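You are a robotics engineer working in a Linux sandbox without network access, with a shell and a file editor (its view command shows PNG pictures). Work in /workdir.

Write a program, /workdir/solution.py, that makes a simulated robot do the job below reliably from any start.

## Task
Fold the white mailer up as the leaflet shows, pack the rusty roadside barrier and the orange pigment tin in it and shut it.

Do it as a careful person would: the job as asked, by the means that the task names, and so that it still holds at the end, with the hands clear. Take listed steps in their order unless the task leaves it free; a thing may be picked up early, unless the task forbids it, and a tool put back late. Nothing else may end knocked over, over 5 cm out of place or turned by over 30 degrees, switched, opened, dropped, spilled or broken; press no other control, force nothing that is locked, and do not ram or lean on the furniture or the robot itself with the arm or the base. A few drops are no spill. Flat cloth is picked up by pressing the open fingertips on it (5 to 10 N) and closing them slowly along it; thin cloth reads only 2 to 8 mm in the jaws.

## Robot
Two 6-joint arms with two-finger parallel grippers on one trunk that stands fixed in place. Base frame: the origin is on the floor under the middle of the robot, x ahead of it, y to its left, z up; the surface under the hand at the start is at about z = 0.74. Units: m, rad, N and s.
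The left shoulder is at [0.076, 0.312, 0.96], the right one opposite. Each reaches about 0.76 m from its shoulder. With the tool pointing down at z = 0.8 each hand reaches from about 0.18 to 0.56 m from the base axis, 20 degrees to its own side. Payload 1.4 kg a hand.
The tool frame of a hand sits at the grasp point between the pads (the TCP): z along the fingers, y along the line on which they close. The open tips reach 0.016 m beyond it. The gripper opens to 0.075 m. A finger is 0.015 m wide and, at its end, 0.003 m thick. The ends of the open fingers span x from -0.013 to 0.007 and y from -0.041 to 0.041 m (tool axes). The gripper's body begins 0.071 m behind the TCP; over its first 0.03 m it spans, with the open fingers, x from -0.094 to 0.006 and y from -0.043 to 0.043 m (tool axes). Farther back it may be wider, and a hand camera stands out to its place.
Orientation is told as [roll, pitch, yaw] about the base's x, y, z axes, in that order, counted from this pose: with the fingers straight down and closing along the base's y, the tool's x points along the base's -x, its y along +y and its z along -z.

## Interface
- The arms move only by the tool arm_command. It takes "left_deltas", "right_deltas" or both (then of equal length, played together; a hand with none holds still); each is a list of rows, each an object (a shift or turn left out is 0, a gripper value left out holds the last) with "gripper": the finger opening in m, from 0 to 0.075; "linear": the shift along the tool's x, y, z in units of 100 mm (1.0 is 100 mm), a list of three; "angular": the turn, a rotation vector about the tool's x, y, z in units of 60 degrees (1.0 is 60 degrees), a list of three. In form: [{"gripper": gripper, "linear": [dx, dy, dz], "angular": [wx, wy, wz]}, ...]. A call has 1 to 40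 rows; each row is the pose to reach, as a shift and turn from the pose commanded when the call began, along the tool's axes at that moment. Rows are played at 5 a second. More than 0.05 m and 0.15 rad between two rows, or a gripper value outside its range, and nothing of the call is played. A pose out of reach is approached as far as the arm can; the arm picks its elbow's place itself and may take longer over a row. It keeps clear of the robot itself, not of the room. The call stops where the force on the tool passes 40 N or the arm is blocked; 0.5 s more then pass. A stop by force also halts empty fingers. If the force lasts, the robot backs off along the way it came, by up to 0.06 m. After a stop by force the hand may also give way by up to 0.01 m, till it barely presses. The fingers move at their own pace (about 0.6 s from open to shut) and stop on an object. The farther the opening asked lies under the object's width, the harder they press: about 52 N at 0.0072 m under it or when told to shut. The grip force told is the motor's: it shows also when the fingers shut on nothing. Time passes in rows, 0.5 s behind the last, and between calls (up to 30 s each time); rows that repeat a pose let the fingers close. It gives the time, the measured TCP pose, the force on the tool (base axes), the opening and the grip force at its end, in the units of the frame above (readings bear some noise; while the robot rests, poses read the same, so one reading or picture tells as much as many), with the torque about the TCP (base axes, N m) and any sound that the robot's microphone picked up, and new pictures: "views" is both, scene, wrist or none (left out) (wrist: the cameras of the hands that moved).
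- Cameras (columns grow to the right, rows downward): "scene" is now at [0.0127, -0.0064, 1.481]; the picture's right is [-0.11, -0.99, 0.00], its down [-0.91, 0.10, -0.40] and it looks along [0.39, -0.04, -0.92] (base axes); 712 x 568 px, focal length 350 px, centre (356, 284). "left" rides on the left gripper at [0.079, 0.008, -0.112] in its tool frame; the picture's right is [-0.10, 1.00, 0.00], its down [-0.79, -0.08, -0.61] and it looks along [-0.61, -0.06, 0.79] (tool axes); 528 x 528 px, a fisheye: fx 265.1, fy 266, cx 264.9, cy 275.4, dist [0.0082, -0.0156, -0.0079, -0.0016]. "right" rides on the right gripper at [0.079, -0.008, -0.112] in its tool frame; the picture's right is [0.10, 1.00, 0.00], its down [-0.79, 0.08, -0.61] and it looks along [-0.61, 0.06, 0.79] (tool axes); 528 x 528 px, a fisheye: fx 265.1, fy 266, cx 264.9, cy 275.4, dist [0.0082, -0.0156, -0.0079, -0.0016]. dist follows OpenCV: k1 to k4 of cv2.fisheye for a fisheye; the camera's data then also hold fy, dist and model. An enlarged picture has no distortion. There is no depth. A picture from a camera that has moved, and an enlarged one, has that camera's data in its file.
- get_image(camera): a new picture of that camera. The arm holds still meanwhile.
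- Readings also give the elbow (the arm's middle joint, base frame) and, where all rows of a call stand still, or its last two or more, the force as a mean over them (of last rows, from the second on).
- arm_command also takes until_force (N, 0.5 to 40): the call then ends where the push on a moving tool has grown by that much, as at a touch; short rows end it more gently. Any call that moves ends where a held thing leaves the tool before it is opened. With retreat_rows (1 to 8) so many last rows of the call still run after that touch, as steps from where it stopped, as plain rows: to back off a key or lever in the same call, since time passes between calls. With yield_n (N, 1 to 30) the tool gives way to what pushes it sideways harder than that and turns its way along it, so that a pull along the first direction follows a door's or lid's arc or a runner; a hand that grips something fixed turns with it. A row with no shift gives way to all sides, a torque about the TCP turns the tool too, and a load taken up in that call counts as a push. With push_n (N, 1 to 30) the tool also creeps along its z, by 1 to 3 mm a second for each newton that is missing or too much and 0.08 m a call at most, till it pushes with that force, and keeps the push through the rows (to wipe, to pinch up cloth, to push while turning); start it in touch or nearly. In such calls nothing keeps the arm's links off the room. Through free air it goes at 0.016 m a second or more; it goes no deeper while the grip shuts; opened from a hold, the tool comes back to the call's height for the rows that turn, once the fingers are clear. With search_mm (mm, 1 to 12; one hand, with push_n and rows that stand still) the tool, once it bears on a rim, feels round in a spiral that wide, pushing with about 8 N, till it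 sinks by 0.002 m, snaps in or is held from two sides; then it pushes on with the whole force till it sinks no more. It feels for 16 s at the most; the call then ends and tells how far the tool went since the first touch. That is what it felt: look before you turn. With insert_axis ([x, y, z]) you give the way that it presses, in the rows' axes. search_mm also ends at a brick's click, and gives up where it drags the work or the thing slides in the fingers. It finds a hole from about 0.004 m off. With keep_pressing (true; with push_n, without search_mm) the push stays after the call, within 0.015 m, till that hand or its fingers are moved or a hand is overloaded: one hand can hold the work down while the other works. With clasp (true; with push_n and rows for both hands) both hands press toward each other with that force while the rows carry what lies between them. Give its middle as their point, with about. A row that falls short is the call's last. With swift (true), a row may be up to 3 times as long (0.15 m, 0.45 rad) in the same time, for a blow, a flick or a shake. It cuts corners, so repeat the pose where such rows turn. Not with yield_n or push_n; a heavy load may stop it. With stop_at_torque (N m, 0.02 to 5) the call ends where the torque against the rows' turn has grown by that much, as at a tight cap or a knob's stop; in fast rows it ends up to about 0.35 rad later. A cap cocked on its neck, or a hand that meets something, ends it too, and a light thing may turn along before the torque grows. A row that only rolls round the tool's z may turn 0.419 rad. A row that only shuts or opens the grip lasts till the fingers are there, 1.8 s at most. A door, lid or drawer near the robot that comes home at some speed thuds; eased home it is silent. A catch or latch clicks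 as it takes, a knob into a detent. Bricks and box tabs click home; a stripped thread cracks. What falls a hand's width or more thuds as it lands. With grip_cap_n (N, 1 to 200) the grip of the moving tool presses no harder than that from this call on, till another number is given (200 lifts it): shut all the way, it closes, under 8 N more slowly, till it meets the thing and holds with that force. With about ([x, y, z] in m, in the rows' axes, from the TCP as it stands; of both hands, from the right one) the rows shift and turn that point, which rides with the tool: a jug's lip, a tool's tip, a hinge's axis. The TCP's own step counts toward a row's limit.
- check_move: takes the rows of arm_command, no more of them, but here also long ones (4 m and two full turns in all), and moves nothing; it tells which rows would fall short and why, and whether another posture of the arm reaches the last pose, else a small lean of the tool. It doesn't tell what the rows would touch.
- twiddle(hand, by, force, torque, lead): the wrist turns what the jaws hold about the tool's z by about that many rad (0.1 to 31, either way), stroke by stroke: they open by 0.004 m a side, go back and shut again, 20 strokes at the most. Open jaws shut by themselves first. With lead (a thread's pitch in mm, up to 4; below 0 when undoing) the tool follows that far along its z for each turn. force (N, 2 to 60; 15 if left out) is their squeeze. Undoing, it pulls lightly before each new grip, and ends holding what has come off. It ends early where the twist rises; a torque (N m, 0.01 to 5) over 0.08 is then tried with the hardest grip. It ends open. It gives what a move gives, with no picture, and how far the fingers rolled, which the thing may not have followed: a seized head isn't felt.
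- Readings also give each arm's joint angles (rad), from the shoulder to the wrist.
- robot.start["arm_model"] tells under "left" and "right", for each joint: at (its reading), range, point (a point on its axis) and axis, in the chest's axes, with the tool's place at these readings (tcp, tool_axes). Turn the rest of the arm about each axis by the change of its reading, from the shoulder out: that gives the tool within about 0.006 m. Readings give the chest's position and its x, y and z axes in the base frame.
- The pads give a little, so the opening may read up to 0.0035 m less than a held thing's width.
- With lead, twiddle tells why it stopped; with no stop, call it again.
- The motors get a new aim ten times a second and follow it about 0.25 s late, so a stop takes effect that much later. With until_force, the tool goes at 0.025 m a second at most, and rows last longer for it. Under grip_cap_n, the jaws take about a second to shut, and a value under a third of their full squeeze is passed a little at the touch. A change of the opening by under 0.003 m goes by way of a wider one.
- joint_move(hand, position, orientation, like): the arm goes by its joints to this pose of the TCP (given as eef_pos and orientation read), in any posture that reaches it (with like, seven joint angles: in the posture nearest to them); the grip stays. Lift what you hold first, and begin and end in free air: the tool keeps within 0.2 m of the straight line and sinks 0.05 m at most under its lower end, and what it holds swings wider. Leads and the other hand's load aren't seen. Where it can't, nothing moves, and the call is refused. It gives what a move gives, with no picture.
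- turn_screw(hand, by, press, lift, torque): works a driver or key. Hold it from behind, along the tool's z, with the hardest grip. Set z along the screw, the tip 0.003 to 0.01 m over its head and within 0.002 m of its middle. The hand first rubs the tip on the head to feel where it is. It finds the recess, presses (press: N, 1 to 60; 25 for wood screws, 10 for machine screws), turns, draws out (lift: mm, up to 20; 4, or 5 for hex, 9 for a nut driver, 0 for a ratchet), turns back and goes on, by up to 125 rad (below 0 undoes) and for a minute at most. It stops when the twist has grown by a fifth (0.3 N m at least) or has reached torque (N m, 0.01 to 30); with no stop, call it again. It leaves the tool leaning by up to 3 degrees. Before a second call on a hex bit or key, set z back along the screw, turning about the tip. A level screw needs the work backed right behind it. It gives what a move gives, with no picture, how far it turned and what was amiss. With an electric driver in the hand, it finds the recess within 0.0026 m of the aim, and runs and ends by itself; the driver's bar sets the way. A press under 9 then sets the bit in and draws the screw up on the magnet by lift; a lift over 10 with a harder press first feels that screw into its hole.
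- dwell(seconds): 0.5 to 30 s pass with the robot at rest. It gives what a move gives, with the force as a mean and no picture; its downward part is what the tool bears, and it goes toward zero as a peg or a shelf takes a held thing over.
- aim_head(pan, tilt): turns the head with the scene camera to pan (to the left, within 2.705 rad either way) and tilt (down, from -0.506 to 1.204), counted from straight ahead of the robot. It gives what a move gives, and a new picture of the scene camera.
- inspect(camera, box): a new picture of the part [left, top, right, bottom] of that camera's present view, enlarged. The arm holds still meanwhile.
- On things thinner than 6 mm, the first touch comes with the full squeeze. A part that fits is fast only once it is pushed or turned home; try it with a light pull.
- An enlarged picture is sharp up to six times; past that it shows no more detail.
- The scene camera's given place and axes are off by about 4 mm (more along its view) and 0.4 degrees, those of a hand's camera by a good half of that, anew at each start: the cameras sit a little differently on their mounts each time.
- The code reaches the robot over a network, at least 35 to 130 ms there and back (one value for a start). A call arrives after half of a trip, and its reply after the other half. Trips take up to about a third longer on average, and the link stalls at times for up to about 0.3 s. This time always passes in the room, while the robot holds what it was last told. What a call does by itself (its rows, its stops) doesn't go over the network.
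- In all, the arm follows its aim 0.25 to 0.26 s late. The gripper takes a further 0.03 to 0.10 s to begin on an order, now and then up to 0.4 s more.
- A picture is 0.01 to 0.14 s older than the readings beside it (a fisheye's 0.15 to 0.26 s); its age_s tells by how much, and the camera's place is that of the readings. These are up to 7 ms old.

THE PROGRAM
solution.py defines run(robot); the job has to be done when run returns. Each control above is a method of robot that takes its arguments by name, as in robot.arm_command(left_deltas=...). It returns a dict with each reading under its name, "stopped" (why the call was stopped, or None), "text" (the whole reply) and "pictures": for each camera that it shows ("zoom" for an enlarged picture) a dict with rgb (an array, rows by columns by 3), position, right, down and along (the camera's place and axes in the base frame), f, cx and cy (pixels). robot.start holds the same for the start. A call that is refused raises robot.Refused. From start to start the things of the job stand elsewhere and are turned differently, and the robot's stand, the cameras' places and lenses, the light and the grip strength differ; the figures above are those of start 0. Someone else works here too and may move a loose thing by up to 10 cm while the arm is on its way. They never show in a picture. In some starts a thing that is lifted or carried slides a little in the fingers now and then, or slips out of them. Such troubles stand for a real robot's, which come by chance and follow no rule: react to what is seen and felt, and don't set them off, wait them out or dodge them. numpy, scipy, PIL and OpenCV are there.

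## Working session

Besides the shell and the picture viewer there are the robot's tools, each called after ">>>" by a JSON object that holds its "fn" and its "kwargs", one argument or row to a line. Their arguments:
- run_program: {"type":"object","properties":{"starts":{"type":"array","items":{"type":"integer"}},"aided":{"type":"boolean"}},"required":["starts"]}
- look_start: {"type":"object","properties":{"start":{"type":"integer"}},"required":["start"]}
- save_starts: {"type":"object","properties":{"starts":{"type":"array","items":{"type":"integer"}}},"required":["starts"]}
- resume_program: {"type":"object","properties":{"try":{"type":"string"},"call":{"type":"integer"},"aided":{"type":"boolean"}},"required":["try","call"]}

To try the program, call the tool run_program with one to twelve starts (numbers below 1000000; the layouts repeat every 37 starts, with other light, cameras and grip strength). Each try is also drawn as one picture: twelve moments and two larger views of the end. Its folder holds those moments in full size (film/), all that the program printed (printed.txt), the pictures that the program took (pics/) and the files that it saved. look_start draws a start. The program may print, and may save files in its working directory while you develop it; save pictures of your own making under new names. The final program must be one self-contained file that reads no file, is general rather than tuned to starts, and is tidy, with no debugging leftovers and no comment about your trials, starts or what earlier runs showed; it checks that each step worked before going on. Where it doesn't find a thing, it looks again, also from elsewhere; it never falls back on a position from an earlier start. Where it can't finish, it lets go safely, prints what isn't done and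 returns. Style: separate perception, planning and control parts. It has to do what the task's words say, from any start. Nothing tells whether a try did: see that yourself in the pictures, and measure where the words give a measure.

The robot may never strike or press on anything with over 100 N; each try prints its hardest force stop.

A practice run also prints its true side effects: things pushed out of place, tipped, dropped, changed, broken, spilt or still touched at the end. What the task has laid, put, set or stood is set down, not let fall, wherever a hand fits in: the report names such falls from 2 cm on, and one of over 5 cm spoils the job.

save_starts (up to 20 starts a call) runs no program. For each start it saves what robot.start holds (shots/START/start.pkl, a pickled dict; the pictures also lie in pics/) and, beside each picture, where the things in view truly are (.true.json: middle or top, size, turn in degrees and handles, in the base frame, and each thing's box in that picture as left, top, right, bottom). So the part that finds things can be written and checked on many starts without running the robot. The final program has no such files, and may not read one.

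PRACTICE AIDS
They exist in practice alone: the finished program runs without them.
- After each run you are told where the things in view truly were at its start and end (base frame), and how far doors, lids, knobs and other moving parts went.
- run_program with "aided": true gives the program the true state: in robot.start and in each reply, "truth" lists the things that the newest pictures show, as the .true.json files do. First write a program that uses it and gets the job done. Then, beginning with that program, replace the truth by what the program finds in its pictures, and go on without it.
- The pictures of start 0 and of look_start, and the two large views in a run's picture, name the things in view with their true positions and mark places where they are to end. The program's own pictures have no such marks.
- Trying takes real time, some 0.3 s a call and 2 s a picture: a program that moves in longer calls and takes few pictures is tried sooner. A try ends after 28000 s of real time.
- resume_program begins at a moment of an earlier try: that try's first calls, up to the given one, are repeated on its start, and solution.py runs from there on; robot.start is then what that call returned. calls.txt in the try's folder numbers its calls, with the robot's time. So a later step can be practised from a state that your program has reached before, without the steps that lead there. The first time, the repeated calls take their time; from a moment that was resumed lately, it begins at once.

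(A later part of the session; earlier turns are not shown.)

```bash
cd /workdir; cat dev/job.py dev/survey.py dev/eyes.py dev/e27.py
```

```text
HANDLES = ("front", "left inner", "right inner", "left back ear", "right back ear")
CLAMPS = (clamp_move, front_clamp_move)
GRIPPABLE = 27
WORKING_PLACE = (0.41, 0.08, -84)
CLOSING_PLACE = (0.37, 0.0, -90)


class Job(Skills):
    sliding = False

    def achieve(self, what, done, act, tries=4):
        """Acts till the pictures show it done; where the hands find no way, the mailer is laid otherwise."""
        for attempt in range(tries):
            if done():
                return
            try:
                act()
            except Astray:
                self.find_again()
            except Stuck as trouble:
                print("  !! STUCK", trouble)
                self.find_again()
                self.lay_otherwise(attempt)
        if not done():
            raise Stuck(what)

    def lay_otherwise(self, attempt):
        places = [pose for pose in self.planner.places(self.mailer, self.home()) if not self.lies_at(pose)]
        if self.handles() and len(places) > attempt and not self.sliding:
            self.slide_to(places[attempt])

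    def home(self):
        """Where the mailer is best worked on: beside the leaflet while it is flat, then between the hands."""
        m, x = self.mailer, max(WORKING_PLACE[0], self.room.near + 0.075)
        if all(map(m.latched, HANDS)):
            liked = max(CLOSING_PLACE[0], self.room.near + 0.065), *CLOSING_PLACE[1:]
        else:
            liked = (x, *WORKING_PLACE[1:]) if m["back"] > 33 else (x - 0.05, self.room.left - 0.27, -88)
        return next(iter(self.planner.places(m, np.array(liked), 1)), np.array(liked))

    def lies_at(self, pose):
        m = self.mailer
        return np.linalg.norm(m.origin[:2] - pose[:2]) < 0.012 and abs((m.yaw - pose[2] + 180) % 360 - 180) < 4

    def handles(self):
        m = self.mailer
        return ["front"] if m.locked() else [name for name in HANDLES if m[name] > GRIPPABLE and m[name.split()[0] + " wall" if "inner" in name else "floor"] < 10]

    def slide_to(self, goal):
        def slide():
            way = self.planner.slide_way(self.mailer, goal)
            if way is None:
                raise Stuck("the mailer has no free way to where the hands reach it")
            for count in (24, 17, 11, 6):
                plan = self.plan(*(slide_move(self.mailer, name, way[:count]) for name in self.handles()))
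                if plan.cost < 40:
                    break
            self.bend(plan, *self.handles())
        self.sliding = True
        try:
            self.achieve("the mailer can't be slid to where the hands reach it", lambda: self.lies_at(goal), slide, 6)
        finally:
            self.sliding = False

    def hold_for(self, *choices, **changes):
        """A plan for the other hand's hold; a choice is that hold's move and the moves to be made under it."""
        for again in (False, True):
            best = np.inf, None
            for choice in choices:
                if best[0] > 15:
                    best = min(best, self.plan_hold(*choice, mailer=self.mailer.folded(changes)), key=lambda pair: pair[0])
            if again or best[0] < 25:
                return best[1]
            self.slide_to(self.home())

    def reach(self, *moves, good=15):
        """A plan for one of these moves; where the mailer lies badly for them, it is slid elsewhere first."""
        plan = self.plan(*moves)
        for _ in range(2):
            if plan.cost < good or not self.handles():
                break
            best = plan.cost - 5, None
            for pose in self.planner.places(self.mailer, self.home()):
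                cost = self.plan(*moves, mailer=self.mailer.laid(*pose), rounds=3).cost
                best = min(best, (cost, pose), key=lambda pair: pair[0])
                if cost < good / 3:
                    break
            if best[1] is None or best[0] >= 100:
                break
            self.slide_to(best[1])
            plan = self.plan(*moves)
        return plan

    def lift_edge(self, name):
        """Pinches a flat panel up till it rests high enough to be gripped."""
        self.achieve(f"the {name} doesn't come up", lambda: self.mailer[name] > GRIPPABLE,
                     lambda: self.pinch(self.reach(pinch_move(name)), name), 7)

    def lift_edges(self, names):
        """Those that the hands get at best come first."""
        while any(self.mailer[name] <= GRIPPABLE for name in names):
            self.lift_edge(min((name for name in names if self.mailer[name] <= GRIPPABLE),
                               key=lambda name: self.plan(pinch_move(name), rounds=3).cost))

    def fold_ear(self, ear, move):
        self.achieve(f"the {ear} doesn't stay in", lambda: self.mailer[ear] > 70,
                     lambda: self.bend(self.reach(move), ear, ear.split()[1]))

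    def raise_back(self):
        """Lifts the back wall by an ear till it rests half way up."""
        def lift():
            angle = 66 if self.mailer["back"] < 15 else 95
            plan = self.reach(*(back_wall_move(side, angle) for side in HANDS), good=25)
            self.bend(plan, "back", "left back ear", "right back ear")
        self.achieve("the back wall doesn't come up", lambda: self.mailer["back"] > 35, lift, 5)

    def stand_front(self):
        """Folds the front wall down over the floor, from where it springs back upright."""
        enough = iter((85, 84, 82, 78, 75))

        def flatten():
            hold = self.hold_for(*((side_pin_move, flatten_move(hand)) for hand in HANDS))
            self.pin(hold)
            plan = self.plan(flatten_move(other(hold.hand)))
            self.flatten(plan)
            self.let_go()
            self.look(plan.hand, unsure={"front": (55, 105), "left front ear": (-55, 5), "right front ear": (-55, 5)})
        self.achieve("the front wall doesn't stay up", lambda: self.mailer["front"] > next(enough), flatten)

    def lift_side(self, side):
        wall, inner = side + " wall", side + " inner"

        def lift():
            if self.mailer.latched(other(side)) and not self.holding:
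                self.pin(self.hold_for(*((clamp, side_move(side), roll_move(side)) for clamp in CLAMPS)))
            elif not self.holding:
                self.pin(self.hold_for((pin_move, side_move(side))))
            self.bend(self.plan(side_move(side)), wall, inner)
        self.achieve(f"the {wall} doesn't come up", lambda: self.mailer[wall] > 22, lift)

    def roll_in(self, side):
        """The other hand holds the mailer down, and the back wall upright while no side does."""
        wall = side + " wall"

        def roll():
            if self.mailer[wall] < 15:
                self.lift_side(side)
                if not self.mailer.latched(other(side)):
                    self.let_go()
            if self.mailer.latched(other(side)) and not self.holding:
                self.pin(self.hold_for(*((clamp, roll_move(side)) for clamp in CLAMPS)))
            elif not self.holding:
                self.prop(self.hold_for((prop_move, roll_move(side)), back=89))
            self.roll(self.plan(roll_move(side)), side)
        self.achieve(f"the {wall} doesn't lock", lambda: self.mailer.latched(side), roll, 4)
        self.let_go()

    def crease(self, name, move, enough):
        self.achieve(f"the {name} doesn't stay bent", lambda: self.mailer[name] > enough,
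                     lambda: self.bend(self.reach(move), name))

    def flatten_wing(self, side):
        """Pinches a wing against the lid, from where it springs back square."""
        wing = side + " wing"

        def flatten():
            if not self.holding:
                self.pin(self.hold_for((front_clamp_move, wing_flat_move(side))))
            self.close(self.plan(wing_flat_move(side)), {wing: (35, 115)})
        self.achieve(f"the {wing} doesn't stay square", lambda: self.mailer[wing] > 86, flatten, 3)
        self.let_go()

    def shut(self):
        """Tucks the flap in and presses the lid home; a lid that came down with its flap outside is led up again."""
        def tuck():
            if self.mailer.ajar < 70:
                self.bend(self.reach(reopen_move()), "lid", "flap")
            self.crease("flap", flap_move(110), 45)
            self.pin(self.hold_for(*((backstop_move, tuck_move(hand)) for hand in HANDS)))
            self.tuck(self.plan(tuck_move(other(self.holding[0]))))

        def press():
            self.close(self.plan(shut_move()), {"lid": (65, 98)})
            pressed.append(self.mailer.ajar < 22)
        pressed = []
        self.achieve("the lid isn't tucked in", lambda: self.mailer.ajar < 25, tuck)
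        self.achieve("the lid doesn't stay shut", lambda: any(pressed), press, 3)

    def clear_table(self):
        """Sets the goods aside where they would be in the way of the folding."""
        for name in (*GOODS, *GOODS):
            try:
                plans = (self.plan(aside_move(self.room, name, pose)) for pose in self.planner.spots(name, self.mailer, WORKING_PLACE))
                plan = next((plan for plan in plans if plan.cost < 15), None)
                if plan:
                    self.carry(plan, name)
            except Astray:
                self.find_again()

    def pack(self, name):
        def packed():
            return self.mailer.encloses(self.room.blocks[name].rim(), 5 if name == "barrier" else 0).all()
        self.achieve(f"the {name} isn't in the mailer", packed, lambda: self.carry(self.plan(pack_move(self.room, name)), name), 6)

    def fold_ends(self):
        self.lift_edges(HANDLES)
        for side in HANDS:
            self.fold_ear(side + " back ear", back_ear_move(side))
        self.raise_back()

    def fold_front(self):
        self.slide_to(self.home())
        self.stand_front()
        for side in HANDS:
            self.fold_ear(side + " front ear", front_ear_move(side))

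    def fold_side(self, side):
        self.lift_side(side)
        if not self.mailer.latched(other(side)):
            self.let_go()
        self.roll_in(side)

    def pack_goods(self):
        self.slide_to(self.home())
        for name in GOODS:
            self.pack(name)
        for name in GOODS:
            del self.room.blocks[name]

    def fold_wings(self):
        for side in HANDS:
            self.crease(side + " wing", wing_move(side, 100), 36)
        for side in HANDS:
            self.flatten_wing(side)


class Overhead:
    """A picture as seen from straight above: rows run along the base's x, columns along its y."""

    def __init__(self, view, low, high, cell, height=TABLE):
        self.low, self.cell = np.array(low, float), cell
        x, y = np.meshgrid(np.arange(low[0], high[0], cell), np.arange(low[1], high[1], cell), indexing="ij")
        pixels = view.project(vector(x, y, height))
        self.seen = view.sees(pixels)
        self.colour = np.log(view.sample(view.rgb, pixels).astype(np.float32) + 6)
        self.xy = vector(x, y)

    def tones(self, wood):
        """Against the table's wood: how much lighter, redder and bluer each cell is."""
        red, green, blue = np.moveaxis(cv2.GaussianBlur(self.colour, (0, 0), 0.8) - wood, -1, 0)
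        return green, red - green, blue - green


def blobs(mask, opening=1, closing=1):
    mask = cv2.morphologyEx(mask.astype(np.uint8), cv2.MORPH_CLOSE, np.ones((closing, closing)))
    count, labels = cv2.connectedComponents(cv2.morphologyEx(mask, cv2.MORPH_OPEN, np.ones((opening, opening))))
    return sorted((labels == i for i in range(1, count)), key=lambda blob: -blob.sum())


def wood_colour(top):
    red, green, blue = np.moveaxis(top.colour, -1, 0)
    brown = top.seen & (green - blue > 0.2) & (red - green > 0.08) & (red - green < green - blue)
    brown &= green > np.percentile(green[top.seen], 35)
    return np.median(top.colour[blobs(brown, 5)[0]], 0) if brown.sum() > 500 else None


def find_table(top, wood):
    """The near, far, right and left edge of the table as far as it shows."""
    light, red, blue = top.tones(wood)
    bare = top.seen & (np.abs(light) < 0.35) & (np.abs(red) < 0.07) & (np.abs(blue) < 0.11)
    xy = top.xy[np.any(blobs(bare, 5)[:3], 0)]
    (near, right), (far, left) = np.percentile(xy, [0.2, 99.8], axis=0)
    return near, far, right, left


def covered_by(mailer, view, top, margin):
    """The cells of an overhead picture that the mailer hides."""
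    mask = np.zeros(top.seen.shape, np.uint8)
    for p, (R, t) in zip(PANELS, mailer.frames):
        corners = view.on_plane(view.project(p.outline @ R[:, :2].T + t), TABLE)
        cv2.fillPoly(mask, [np.round((corners[:, 1::-1] - top.low[::-1]) / top.cell).astype(np.int32)], 1)
    return cv2.dilate(mask, np.ones((2 * int(margin / top.cell) + 1,) * 2)) > 0


def find_mailer(view, wood, mailer, count=1):
    """Places at which a mailer of this shape is pale where the wood round it is not, the best first."""
    cell, half = 0.005, 90
    top = Overhead(view, (0.1, -0.35), (0.75, 0.65), cell)
    frame = Overhead(view, mailer.origin[:2] - half * cell, mailer.origin[:2] + (half + 0.5) * cell, cell)
    light, _, blue = top.tones(wood)
    pale = np.clip(np.minimum((blue - 0.06) / 0.08, (light + blue + 0.45) / 0.15), 0, 1)
    pale = np.pad(np.where(top.seen & (light > -0.9), 2 * pale - 1, 0), half).astype(np.float32)
    found = []
    for yaw in range(-180, 180, 4):
        shape = covered_by(mailer.laid(*mailer.origin[:2], yaw), view, frame, 0).astype(np.float32)
        ring = cv2.dilate(shape, np.ones((9, 9))) - shape
        match = cv2.matchTemplate(pale, shape / shape.sum() - ring / ring.sum(), cv2.TM_CCORR) / 2
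        found.append((match.max(), *top.xy.reshape(-1, 2)[match.argmax()], yaw))
    found = np.array(found)
    peaks = found[(found[:, 0] >= np.roll(found[:, 0], 1)) & (found[:, 0] >= np.roll(found[:, 0], -1))]
    return [mailer.laid(*pose) for score, *pose in sorted(peaks.tolist(), reverse=True)[:count] if score > 0.35]


def leaflet_at(x, y, yaw, width=0.43):
    """The leaning board whose foot ends here on the left."""
    lean = np.radians(26)
    centre = np.r_[x, y, TABLE] + rot(UP, yaw) @ rot((0, 1, 0), lean) @ [0.06, -width / 2, 0.15]
    return Block(centre, (0.124, width, 0.31), yaw, lean)


def find_leaflet(top, wood, table, covered):
    """The board that stands at the back of the table, from the line of its foot."""
    near, far, right, left = table
    light, _, blue = top.tones(wood)
    x, y = np.moveaxis(top.xy, -1, 0)
    pale = (blue > 0.12) & (light > 0) & ~covered & (x > near) & (x < far - 0.03) & (y > right) & (y < left)
    boards = blobs(pale, 3, 9)
    if not boards or boards[0].sum() * top.cell ** 2 < 0.015:
        return None
    columns = np.flatnonzero(boards[0].any(0))
    foot = top.xy[boards[0].argmax(0)[columns], columns]
    on_line = np.abs(foot[:, 0] - np.median(foot[:, 0])) < 0.04
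    for within in (0.02, 0.01, 0.006):
        line = np.polyfit(foot[on_line, 1], foot[on_line, 0], 1)
        on_line = np.abs(foot[:, 0] - np.polyval(line, foot[:, 1])) < within
    end = foot[on_line, 1].max() + 0.005
    yaw = -np.arctan(line[0])
    return leaflet_at(np.polyval(line, end), end, yaw)


GOODS = {"barrier": (0.144, 0.036, 0.024), "tin": (0.041, 0.041, 0.019)}


def good_at(name, x, y, yaw, ground=TABLE):
    return Block((x, y, ground + GOODS[name][2] / 2), GOODS[name], yaw)


def shape_of(name, yaw, cell):
    """For the cells round one of the goods, how many millimetres they lie outside its rounded outline."""
    half = np.array(GOODS[name][:2]) / 2
    span = np.arange(-int((half[0] + 0.014) / cell), int((half[0] + 0.014) / cell) + 1) * cell
    radius = half[0] if name == "tin" else 0.008
    beyond = np.abs(vector(span[:, None], span) @ rot(UP, yaw)[:2, :2]) - half + radius
    return (np.linalg.norm(np.maximum(beyond, 0), axis=-1) + np.minimum(beyond.max(-1), 0) - radius) / MM


def mean_within(values, outside, low, high):
    """For each cell, the mean of the values in a band along an outline that is laid round it."""
    band = np.clip(np.minimum(outside - low, high - outside) / 2 + 0.5, 0, 1).astype(np.float32)
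    return cv2.filter2D(values.astype(np.float32), -1, band / band.sum(), borderType=cv2.BORDER_CONSTANT)


def find_good(name, view, around, within, cell, ground, on_ground, yaws=np.radians(np.arange(0, 180, 4))):
    """The barrier as a dark bar or the tin as an orange ring, so far at most from a place; None if it isn't there.

    It stands on a plain ground of this height; on_ground tells for places whether they belong to that.
    """
    top = Overhead(view, around - within - 0.09, around + within + 0.09, cell,
                   ground + (GOODS[name][2] if name == "tin" else 0.002))
    plain = top.seen & on_ground(vector(top.xy[..., 0], top.xy[..., 1], ground))
    places = plain & (np.abs(top.xy - around) < within).all(-1)
    if not places.any():
        return None
    light, red, blue = top.tones(np.median(top.colour[plain], 0))
    tinted = np.clip(np.hypot(red, blue) / 0.1 - 0.6, 0, 1)
    orange = np.where(top.seen, np.clip((red - 0.08) / 0.2, 0, 1), 0.2)
    dark = np.where(plain, np.clip(-light / 0.3, 0, 1) * np.clip(np.maximum(tinted, (-light - 0.45) / 0.25), 0, 1), 0.3)
    best = 0.27, None
    for yaw in [0.0] if name == "tin" else yaws:
        outside = shape_of(name, yaw, cell)
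        if name == "tin":
            score = (mean_within(orange, outside, -4.5, -0.5) - 0.4 * mean_within(orange, outside, -9, -5)
                     - 0.15 * mean_within(orange, outside, 1, 5) - 0.6 * mean_within(orange, outside, 10, 14))
        else:
            score = mean_within(dark, outside, -30, 0) - mean_within(dark, outside, 0, 4) / 2 - mean_within(dark, outside, 4, 12)
        score = np.where(places, score, 0)
        best = max(best, (score.max(), good_at(name, *top.xy.reshape(-1, 2)[score.argmax()], yaw, ground)), key=lambda pair: pair[0])
    return best[1]


ON_TABLE = np.array([0.006, 0.006, 0.0, 0.0, 0.0, 0.04])
LOOSE = np.array([0.015, 0.015, 0.0, 0.0, 0.0, 0.08])
CUT_AT_START = np.zeros(len(PANELS))


def camera_pose(kin, q, errors, seat):
    """Where a hand camera is at these read angles; errors are the joints' offsets and the mount's shift and turn."""
    p, R = kin.forward(q + errors[:6] + kin.sag(q))[:2]
    R_seat = R @ cv2.Rodrigues(errors[9:12])[0]
    return p + R @ errors[6:9] + R_seat @ seat[0], R_seat @ seat[1]


class Eyes:
    """Takes pictures and places their cameras by what is known of their errors."""

    def __init__(self, robot, hands):
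        self.robot, self.hands = robot, hands
        self.seats, self.errors, self.head, self.head_error = {}, {}, None, np.zeros(6)
        for hand in HANDS:
            view, (p, R) = View(robot.start["pictures"][hand]), hands[hand].pose
            self.seats[hand], self.errors[hand] = ((view.position - p) @ R, R.T @ view.R), np.zeros(12)

    def mask_arms(self, view):
        mask = np.zeros(view.blocked.shape, np.uint8)
        for arm in self.hands.arms.values():
            balls = arm_balls(arm.kin, arm.angles(), arm.width)
            sight = balls - view.position
            shown = (unit(sight) @ view.R[:, 2] > 0.15) & (np.linalg.norm(sight, axis=1) > RADII + 0.045)
            centres = view.project(balls)
            sizes = view.focal[0] * (RADII + 0.002) / np.maximum(sight @ view.R[:, 2], 0.02)
            if view.dist is not None:
                sizes = view.focal[0] * (RADII + 0.002) / np.linalg.norm(sight, axis=1)
            for centre, size in zip(centres[shown], sizes[shown]):
                cv2.circle(mask, np.round(centre).astype(int).tolist(), int(size), 1, -1)
        dark = cv2.blur(view.rgb.max(2), (5, 5)) < 0.28 * np.percentile(view.rgb.max(2), 90)
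        view.blocked = cv2.dilate(mask | dark, np.ones((3, 3))) > 0
        return view

    def raw(self, hand):
        """A picture of a hand's camera as given, and the arm's read angles that go with it."""
        view = View(self.robot.get_image(camera=hand)["pictures"][hand])
        R = view.R @ self.seats[hand][1].T
        return view, self.hands[hand].kin.inverse(view.position - R @ self.seats[hand][0], R)[0]

    def placed(self, hand, view, q):
        arm = self.hands[hand]
        view.position, view.R = camera_pose(arm.kin, q - arm.kin.FLEX * arm.torque, self.errors[hand], self.seats[hand])
        view.hub = view.position - view.R @ self.seats[hand][1].T @ self.seats[hand][0]
        view.spread = np.array([0.0015, 0.0015, 0.0015, 0.006, 0.006, 0.006])
        return self.mask_arms(view)

    def wrist(self, hand):
        return self.placed(hand, *self.raw(hand))

    def corrected(self, picture):
        view = View(picture)
        view.nudge(self.head_error)
        view.spread = np.array([0.0015, 0.0015, 0.0015, 0.0015, 0.0015, 0.002])
        return self.mask_arms(view)

    def scene(self, pan=None, tilt=None):
        reply = self.robot.get_image(camera="scene") if pan is None else self.robot.aim_head(pan=pan, tilt=tilt)
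        self.head = self.corrected(reply["pictures"]["scene"])
        return self.head

    def close_up(self, points, margin=15):
        """The part of the scene camera's view round these points, enlarged."""
        pixels = self.head.project(points)
        size = np.array(self.head.rgb.shape[1::-1])
        half = min(((np.ptp(pixels, axis=0) + 2 * margin) / size).max(), 1.0) * size / 2
        centre = np.clip((pixels.min(0) + pixels.max(0)) / 2, half, size - half)
        box = np.round(np.r_[centre - half, centre + half]).astype(int).tolist()
        return self.corrected(self.robot.inspect(camera="scene", box=box)["pictures"]["zoom"])

    def learn_mount(self, hand, view, q):
        arm = self.hands[hand]
        error = mount_error(view, *arm.kin.forward(q)[:2], arm.width * MM)
        if error is not None:
            self.errors[hand][6:9] = error
        return error

    def sight(self, hand, view, q, mailer):
        """Where a hand camera is in the mailer's axes, or None if it doesn't show the mailer well."""
        self.placed(hand, view, q).spread = np.array([0.01, 0.01, 0.01, 0.06, 0.06, 0.06])
        _, agreed, expected = fit_mailer(mailer, [view], np.zeros(6), CUT_AT_START, reaches=(36, 30, 20, 12, 8, 5, 3, 3))
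        if agreed.sum() < max(90, 0.6 * expected.sum()):
            return None
        return hand, q, (view.position - mailer.origin) @ mailer.R, mailer.R.T @ view.R

    def calibrate(self, sights, mailer, mounts):
        """Finds the joints' offsets, the mounts' errors and the place near the mailer's that explain these sights."""
        spread = np.r_[[0.015] * 3, [0.08] * 3, 0.0006, 0.0006, 0.002, [0.005] * 3]
        prior = np.r_[np.concatenate([np.r_[np.zeros(6), mounts[hand], np.zeros(3)] for hand in HANDS]), 0, 0, 0]

        def moved(x):
            return mailer.laid(*(mailer.origin[:2] + x[24:26]), mailer.yaw + np.degrees(x[26]))

        def misses(x):
            blank, rows = moved(x), [(x - prior) / np.r_[spread, spread, 0.005, 0.005, 0.007]]
            for hand, q, position, R in sights:
                seat, errors = self.seats[hand], x[12 * HANDS.index(hand):][:12]
                p_model, R_model = camera_pose(self.hands[hand].kin, q, errors, seat)
                to_tcp = -seat[1].T @ seat[0]
                rows.append((p_model + R_model @ to_tcp - blank.origin - blank.R @ (position + R @ to_tcp)) / 0.0012)
                rows.append(rotvec(R_model @ (blank.R @ R).T) / 0.006)
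            return np.concatenate(rows)
        x = least_squares(misses, prior, loss="soft_l1", x_scale=0.01).x
        for i, hand in enumerate(HANDS):
            self.errors[hand] = x[12 * i:12 * i + 12]
            self.hands[hand].reoffset(self.errors[hand][:6])
        return moved(x)

    def calibrate_head(self, mailer):
        view = self.close_up(rim_of(mailer))
        position, R = view.position, view.R
        view.spread = np.array([0.004, 0.004, 0.006, 0.007, 0.007, 0.007])
        _, agreed, expected = fit_mailer(mailer, [view], np.zeros(6), CUT_AT_START)
        if agreed.sum() > 0.5 * expected.sum():
            turn = view.R @ R.T @ cv2.Rodrigues(self.head_error[3:])[0]
            self.head_error = np.r_[self.head_error[:3] + view.position - position, rotvec(turn)]

    def track(self, mailer, views, unsure, pose_spread=ON_TABLE):
        """The mailer as these views show it, and the share of its edges that agree.

        unsure gives for some creases the angles between which they are searched.
        """
        locked = mailer.locked()
        mailer, unsure = mailer.folded(locked), {name: span for name, span in unsure.items() if name not in locked}
        loose = CARRIED_BY[:, [INDEX[name] for name in unsure]].any(1)
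        angle_spread = np.where(mailer.angles != 0, 0.06, 0.01)
        angle_spread[[INDEX[name] for name in locked]] = 0.012
        shown = np.array([name not in locked or name.split()[-1] not in ("ear", "inner") for name in INDEX])
        cameras = [(v.position, v.R, v.hub) for v in views]
        mailer = fit_mailer(mailer, views, pose_spread, angle_spread / 2, shown & ~loose)[0]
        for name, (low, high) in unsure.items():
            tried = np.arange(low, high + 1, 1.5)
            scores = [agreement(mailer.folded({name: a}), views, CARRIED_BY[:, INDEX[name]])
                      - abs(a - mailer[name]) / 15 for a in tried]
            mailer = mailer.folded({name: tried[np.argmax(scores)]})
            angle_spread[INDEX[name]] = 0.06
        for view, camera in zip(views, cameras):
            view.position, view.R, view.hub = camera
        return fit_mailer(mailer, views, pose_spread, angle_spread, shown, (10, 8, 5, 3, 3))
EACH=False; RECOVER=5
def goods(J):
    print('  ',{k:(b.centre.round(3).tolist(),round(np.degrees(b.yaw))) for k,b in J.room.blocks.items() if k in GOODS},[(np.round(TR[k]['centre'],3).tolist(),TR[k]['yaw'],TR[k].get('tilt')) for k in ('rusty roadside barrier','orange pigment tin') if k in TR])
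STAGES=[('sur',sur),('cal',cal),('aside',lambda J:(J.clear_table(),goods(J))),('edges',lambda J:J.lift_edges(HANDLES)),('ends',Job.fold_ends),('front',Job.fold_front),
  ('right',lambda J:J.fold_side('right')),('left',lambda J:J.fold_side('left')),('pack',lambda J:(J.pack_goods(),goods(J))),('wings',Job.fold_wings),('shut',Job.shut),('end',lambda J:(J.clear_hands(),J.look()))]
def run(robot):
    stages(robot,Job,STAGES)
```

```bash
cd /workdir; cat dev/dbg.py dev/dry.py dry.sh; cat /tmp/t.py; ls /tmp/*.pkl /tmp/dry* 2>/dev/null | head -40
```

```text
np.set_printoptions(precision=3, suppress=True, linewidth=220)
import builtins, pickle, os, time, sys, traceback
from PIL import Image
_log=open('log.txt','w')
def print(*a,**k): builtins.print(*a,**k,file=_log,flush=True)
TR={}
def short(n): return n[13:].replace('outer wall','wall').replace('wall top','top').replace('inner wall','inner').replace('lid wing','wing').replace('tuck flap','flap').replace('front wall','front').replace('back wall','back')
def ab(n): return n.replace('left ','L').replace('right ','R').replace('front ear','fe').replace('back ear','be').replace(' ','')
class Spy:
    def __init__(s,robot,n=0): s.r=robot; s.n=n; s.start=robot.start; s.Refused=robot.Refused; s.fresh={}; s.t=0; s.upd(robot.start)
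    def upd(s,r):
        s.t=r.get('time',s.t)
        for t in r.get('truth',[]):
            k=short(t['name']) if 'now' in t else t['name']; TR[k]=t['now'] if 'now' in t else t; s.fresh[k]=s.n
    def __getattr__(s,name):
        f=getattr(s.r,name)
        def call(**k):
            assert time.time()-T0<LIMIT,'time up'
            r=f(**k); s.n+=1; s.upd(r); open('texts.txt','a').write(f'#{s.n} {name} '+str({a:(len(b) if isinstance(b,list) else b) for a,b in k.items()})+'\n'+str(r.get('text'))+'\n')
            if r.get('stopped'): print(f'   !! call {s.n} stopped:',r['stopped'])
            if 'out of reach' in r.get('text',''): print(f'   !! call {s.n}',[l for l in r['text'].split('\n') if 'out of reach' in l][0][45:])
            if 'heard' in r.get('text',''): print(f'   ~~ call {s.n}',r['text'][r['text'].index('heard'):].split('\n')[0])
            return r
        return call
SPY=JJ=None
def truth_line(m=None):
    out=[f"{ab(k)}={TR[k]:.0f}{'' if SPY.fresh[k]==SPY.n else '?'}" for k in INDEX if k in TR and abs(TR[k])>1.5]
    t=TR.get('white mailer')
    if t: out.append(f"@{t['centre'][0]*1000:.0f},{t['centre'][1]*1000:.0f},{t['yaw']:.0f}"+(f" z{t['centre'][2]*1000-741:.0f} tilt{t['tilt']}" if t['tilt'] or t['centre'][2]>0.7425 else ''))
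    return ' '.join(out)
def est_line(m): return ' '.join(f"{ab(k)}={m[k]:.0f}" for k in INDEX if abs(m[k])>3.5)+f" @{m.origin[0]*1000:.0f},{m.origin[1]*1000:.0f},{m.yaw:.0f}"
def diff_line(m):
    t=TR.get('white mailer')
    if not t: return ''
    return 'true: '+' '.join(f"{ab(k)}={TR[k]:.0f}" for k in INDEX if k in TR and SPY.fresh[k]>=SPY.n-1 and abs(TR[k]-m[k])>3.5)+' '+truth_line().split('@')[-1]
LAST={}
def changes():
    out=[f"{ab(k)}={TR[k]:.0f}" for k in INDEX if k in TR and abs(TR[k]-LAST.get(k,0))>1.5]
    LAST.update({k:TR[k] for k in INDEX if k in TR and abs(TR[k]-LAST.get(k,0))>1.5})
    return ' '.join(out)+' @'+truth_line().split('@')[-1]
def overlay(view,m):
    im=view.rgb.copy(); im[view.blocked]=im[view.blocked]*0.6+[0,0,60]
    panel,place,pix,nor=outline_in(view,m.frames)
    if len(pix):
      off,f=find_edges(view,pix,nor,3)
      for p,o,ff in zip(pix,off,f): cv2.circle(im,tuple(np.round(p*16).astype(int).tolist()),16,(0,200,0) if ff and abs(o)<1.5 else (255,0,0),-1,cv2.LINE_AA,4)
    return im
def tell(J,h,tag):
    a=J.hands[h]; m=J.mailer; R=a.kin.forward(a.angles())[1]
    loc=lambda p:np.round((p-m.origin)@m.R*1000).astype(int).tolist()
    e=(a.place()-a.kin.forward(a.target)[0]-a.shift)@m.R*1000
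    print(f"  [{SPY.n}] {tag} {h[0].upper()} tip{loc(a.place(TIP))} err{np.round(e).astype(int).tolist()} w={a.width:.1f} F{np.round(a.force@m.R).astype(int).tolist()} |",changes())
def snap(J,h=None,scene=True):
    if h: J.eyes.wrist(h)
    if scene: J.eyes.close_up(rim_of(J.mailer))
def instrument(cls):
    track=Eyes.track
    def track2(s,m,views,*aa):
        pickle.dump((m,[{**v.__dict__,'tones':None} for v in views],aa,{k:TR[k] for k in TR if SPY.fresh[k]>=SPY.n-2}),open(f'look{SPY.n:03}.pkl','wb'))
        r=m2,ag,ex=track(s,m,views,*aa); ims=[overlay(v,m2) for v in views]; H=max(i.shape[0] for i in ims)
        Image.fromarray(np.hstack([np.pad(i,((0,H-i.shape[0]),(0,0),(0,0))) for i in ims])).save(f'ov{SPY.n:03}.jpg',quality=88)
        print(f"  [{SPY.n}] look {ag.sum():.0f}/{ex.sum():.0f}",est_line(m2),'|',diff_line(m2))
        return r
    Eyes.track=track2
    fa=cls.find_again
    def fa2(s): print('  !! ASTRAY',(['']*3+traceback.format_exc().strip().split('\n'))[-3].strip()[-60:]); ASTRAYS.append(1); assert len(ASTRAYS)<=RECOVER; return fa(s)
    cls.find_again=fa2
    choose=Planner.choose
    def choose2(s,hand,build,ranges,*a,**k):
        c,v=choose(s,hand,build,ranges,*a,**k)
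        s.count=getattr(s,'count',0)+1
        return c,v
    Planner.choose=choose2
    app=cls.set_out
    def app2(s,*plans):
        for plan in plans: print(f"  plan({s.planner.count}) {plan.move.what} {plan.hand[0].upper()} {plan.cost:.1f}",' '.join(f'{k}={x:.0f}' for k,x in plan.values.items())); s.planner.count=0
        return app(s,*plans)
    cls.set_out=app2
def checkpoint(J,name):
    r=J.hands.robot; rep=J.hands.reply; J.hands.robot=J.eyes.robot=None; J.hands.reply={k:v for k,v in rep.items() if k!='pictures'}
    pickle.dump((J,SPY.n,dict(TR)),open(f'cp_{name}.pkl','wb')); J.hands.robot=J.eyes.robot=r
    print(f'== {name} call {SPY.n} t={SPY.t:.0f} real={time.time()-T0:.0f}')
T0=time.time()
def begin(robot,cls):
    """new job, or the one of /workdir/resume.txt when resumed"""
    global SPY
    if robot.start.get('time',0)>0.5:
        path=open('/workdir/resume.txt').read().strip(); J,n,tr=pickle.load(open(path,'rb'))
        SPY=Spy(robot,n); TR.update(tr); SPY.fresh={k:0 for k in TR}; J.hands.robot=J.eyes.robot=SPY; J.__class__=cls; J.__dict__.setdefault('unsure',{}); J.hands.__dict__.setdefault('clicks',0)
        return J,path.split('cp_')[-1][:-4]
    SPY=Spy(robot); return cls(SPY),None
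def stages(robot,cls,todo,until=None):
    register(); instrument(cls); J,done=begin(robot,cls); globals()['JJ']=J; names=[n for n,_ in todo]
    try:
        for n,f in todo[names.index(done)+1 if done else 0:]:
            print('>>',n); f(J); checkpoint(J,n)
            if n==until: break
    except Exception: print(traceback.format_exc()[-900:])
def register():
    import types
    m=types.ModuleType('sol'); sys.modules['sol']=m; mine=Mailer.__module__
    for k,v in list(globals().items()):
        if isinstance(v,type) and v.__module__==mine: v.__module__='sol'; setattr(m,k,v)
def cal(J):
    s=J.calibrate(); print(len(s),'sights',[(h,np.degrees(J.eyes.errors[h][:6]).round(1),(J.eyes.errors[h][6:9]*1000).round(1)) for h in HANDS],J.eyes.head_error*1000)
    J.look()
def sur(J):
    J.survey(); r=J.room; print(np.round([r.near,r.far,r.right,r.left],3),est_line(J.mailer),{k:(b.centre.round(3).tolist(),round(np.degrees(b.yaw))) for k,b in J.room.blocks.items()})
EACH=False; RECOVER=6; ASTRAYS=[]; LIMIT=4500
"""dry.py start [from-stage]: whole job with perfect arms on a saved layout"""
import sys,os,time,json; S=int(sys.argv[1]); os.makedirs(f'/tmp/dry{S}',exist_ok=True); os.chdir(f'/tmp/dry{S}')
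src=open('/workdir/solution.py').read().replace("_log=open('log.txt','w')","_log=sys.stdout").replace("import builtins, pickle","import sys, builtins, pickle")
exec(src); exec(open('/workdir/dev/why.py').read()); register()
st=pickle.load(open(f'/workdir/shots/{S}/start.pkl','rb')); T={x['name']:x for x in json.load(open(f'/workdir/shots/{S}/pics/000_scene.true.json'))['things']}
class R: start=st; Refused=Exception
SPY=Spy(R)
def play(s,h,rows,**o):
    a=s[h]; *a.aim,a.opening=rows[-1]; a.adrift=False
    a.width={40:68}.get(round(a.opening),max(a.opening,3)) if not getattr(s,'has',0) else max(s.has,a.opening)
    a.measured=a.target-a.offsets-a.kin.sag(a.target)+a.kin.FLEX*a.torque; a.pose=a.kin.forward(a.measured)[:2]; SPY.t+=0.2*len(rows)+0.6; SPY.n+=1
    s.clicks+=1; return True
Hands.play=play; tell=lambda *a:None; snap=tell; _print=print
def print(*a,**k):
    if not str(a[0]).startswith('  left at'): _print(*a,**k)
def look(s,*a,unsure=None,guesses=None):
    if guesses: s.mailer=guesses[0][0]
Job.look=look; Job.find_goods=lambda s,n:None; Job.spot=lambda s,n,v,near,w:Block(near.centre,GOODS[n],near.yaw if near.yaw or n=='tin' else s.byaw); Eyes.wrist=lambda s,h:None
Job.find_again=lambda s:(_print('  !! again'),s.clear_hands())
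carry=Job.carry
def carry2(s,plan,name):
    s.hands.has=GOODS[name][1]/MM; y=plan(s.mailer)['set'][-1].R[:,1]; s.byaw=np.arctan2(-y[0],y[1])
    try: carry(s,plan,name)
    finally: s.hands.has=0
Job.carry=carry2
so=Job.set_out
def so2(s,plan):
    m=s.mailer; _print(f"{plan.move.what[4:].replace('edge of the ','^').replace('left ','L').replace('right ','R')}:{plan.hand[0].upper()}{plan.cost:.0f}",end=' ')
    if plan.cost>float(os.environ.get('WHY',1e9)): _print(f'@{m.origin[:2]} {m.yaw:.0f}\n'+why(s.planner,plan.hand,plan(m),s.obstacle(plan.hand) if s.holding else None))
    so(s,plan)
Job.set_out=so2
sl=Job.slide_to
def sl2(s,goal):
    if not s.lies_at(goal): _print(f'>({goal[0]:.2f},{goal[1]:.2f},{goal[2]:.0f})',end=' ')
    sl(s,goal)
Job.slide_to=sl2
names=[n for n,_ in STAGES]
if len(sys.argv)>2:
    J=pickle.load(open(sys.argv[2]+'.pkl','rb')); first=names.index(sys.argv[2])+1; J.planner.random=np.random.default_rng(1)
else:
    J=Job(SPY); first=2; v=View(st['pictures']['scene']); top=Overhead(v,(0.1,-0.6),(0.95,0.75),0.005); J.wood=wood_colour(top); room=J.room
    room.near,room.far,room.right,room.left=tb=find_table(top,J.wood); room.far=room.near+0.59
    t=T['white mailer']; J.mailer=Mailer([0,0,0],np.eye(3)).laid(*t['centre'][:2],t['yaw'])
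    room.blocks["next table"]=Block((0.6,room.right-0.33,TABLE),(0.8,0.6,0.18))
    lf=find_leaflet(top,J.wood,tb,covered_by(J.mailer,v,top,0.02))
    room.blocks['leaflet']=lf or leaflet_at(room.near+0.36,room.right+0.45,0.0)
    for n,k in (('barrier','rusty roadside barrier'),('tin','orange pigment tin')): room.blocks[n]=good_at(n,*T[k]['centre'][:2],np.radians(T[k]['yaw'])*(n=='barrier')+1e-6*(n=='barrier'))
    for h in HANDS: J.park(h)
J.hands.robot=J.eyes.robot=None; J.hands.reply=None; goods=lambda J:0; t0=time.time()
_print(f'#{S} table',np.round([J.room.near,J.room.right,J.room.left],2),est_line(J.mailer))
for n,f in STAGES[first:]:
    _print(f' {n}:',end=' ')
    try: f(J)
    except Exception as e: _print('FAIL',repr(e) if isinstance(e,Stuck) else traceback.format_exc()[-700:],est_line(J.mailer)); break
    _print(f'[{time.time()-t0:.0f}s cpu, {SPY.t:.0f}s]'); pickle.dump(J,open(n+'.pkl','wb'))
#!/bin/bash
# dry.sh starts... : two at a time
export OMP_NUM_THREADS=1; cd /workdir
printf '%s\n' "$@" | xargs -P2 -I{} sh -c 'timeout 400 python3 dev/dry.py {} > /tmp/d{}.txt 2>&1'
for s in "$@"; do cut -c1-500 /tmp/d$s.txt | head -16; done
import os; os.environ['PARTS']='core model vision survey plan strokes moves why'
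exec(open('/workdir/dev/lib.py').read())
room=Room(); room.near=0.3; pl=Planner(room)
box=Mailer([0,0,0],np.eye(3)).folded({**{n:90 for n in INDEX if n.split()[-1] in('ear','wall','top','inner')},'front':86,'back':87})
def show(tag,mv,m,v=False):
    for h in mv.hands:
        c,val=pl.choose(h,lambda **k:mv.build(m,**k),mv.ranges)
        print(f'  {tag} {h[0]} {c:.1f}',' '.join(f'{k}={x:.0f}' for k,x in val.items()),end=' |')
        if v and c>8: print('\n'+why(pl,h,mv.build(m,**val)))
    return val
/tmp/cp_aside.pkl
/tmp/cp_back.pkl
/tmp/cp_barrier.pkl
/tmp/cp_centre.pkl
/tmp/cp_creep.pkl
/tmp/cp_ear.pkl
/tmp/cp_end.pkl
/tmp/cp_end2.pkl
/tmp/cp_find.pkl
/tmp/cp_flap.pkl
/tmp/cp_flap2.pkl
/tmp/cp_flat.pkl
/tmp/cp_front.pkl
/tmp/cp_hold.pkl
/tmp/cp_in.pkl
/tmp/cp_inners.pkl
/tmp/cp_lbe.pkl
/tmp/cp_lfe.pkl
/tmp/cp_lflat.pkl
/tmp/cp_llift.pkl
/tmp/cp_lroll.pkl
/tmp/cp_lside.pkl
/tmp/cp_nudge.pkl
/tmp/cp_peek.pkl
/tmp/cp_pre.pkl
/tmp/cp_press.pkl
/tmp/cp_rbe.pkl
/tmp/cp_rfe.pkl
/tmp/cp_rflat.pkl
/tmp/cp_rlift.pkl
/tmp/cp_roll.pkl
/tmp/cp_rroll.pkl
/tmp/cp_rside.pkl
/tmp/cp_shut.pkl
/tmp/cp_side.pkl
/tmp/cp_slide.pkl
/tmp/cp_slide2.pkl
/tmp/cp_slide3.pkl
/tmp/cp_sq.pkl
/tmp/cp_stand.pkl
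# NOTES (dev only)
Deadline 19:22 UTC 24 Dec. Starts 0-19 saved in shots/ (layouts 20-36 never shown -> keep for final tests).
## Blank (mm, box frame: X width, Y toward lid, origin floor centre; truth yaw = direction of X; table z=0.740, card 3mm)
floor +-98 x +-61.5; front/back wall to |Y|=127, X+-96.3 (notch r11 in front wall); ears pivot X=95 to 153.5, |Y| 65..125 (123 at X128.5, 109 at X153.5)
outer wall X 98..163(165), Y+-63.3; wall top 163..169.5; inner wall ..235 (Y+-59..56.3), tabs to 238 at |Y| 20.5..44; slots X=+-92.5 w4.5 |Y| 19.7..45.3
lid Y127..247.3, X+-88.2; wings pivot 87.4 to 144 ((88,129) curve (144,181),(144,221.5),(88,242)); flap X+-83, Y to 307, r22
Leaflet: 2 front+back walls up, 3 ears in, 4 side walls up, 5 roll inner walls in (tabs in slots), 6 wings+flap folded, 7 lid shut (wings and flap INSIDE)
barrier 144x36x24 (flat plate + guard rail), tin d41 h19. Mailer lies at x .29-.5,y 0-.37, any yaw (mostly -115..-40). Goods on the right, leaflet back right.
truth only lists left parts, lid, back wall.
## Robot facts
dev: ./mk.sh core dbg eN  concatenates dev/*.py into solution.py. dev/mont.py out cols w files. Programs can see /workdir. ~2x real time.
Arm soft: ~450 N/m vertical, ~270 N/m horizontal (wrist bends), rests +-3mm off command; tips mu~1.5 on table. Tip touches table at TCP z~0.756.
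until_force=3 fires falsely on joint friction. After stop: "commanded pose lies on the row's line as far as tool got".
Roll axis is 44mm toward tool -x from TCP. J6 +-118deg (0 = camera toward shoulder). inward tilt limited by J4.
Finger (tool mm): straight edge x=+7; tip x -5..7 at z=+16; 45deg slope to x=-55 at z=-40, curving to x=-95 at z=-55; base z=-68. thickness 3 at tip, 8 at 28mm, 17 at 55, 26 at 75 (outer side). body y+-45, z -71..-100; motor cyl r30 at x=-44; camera cube 25mm 
```

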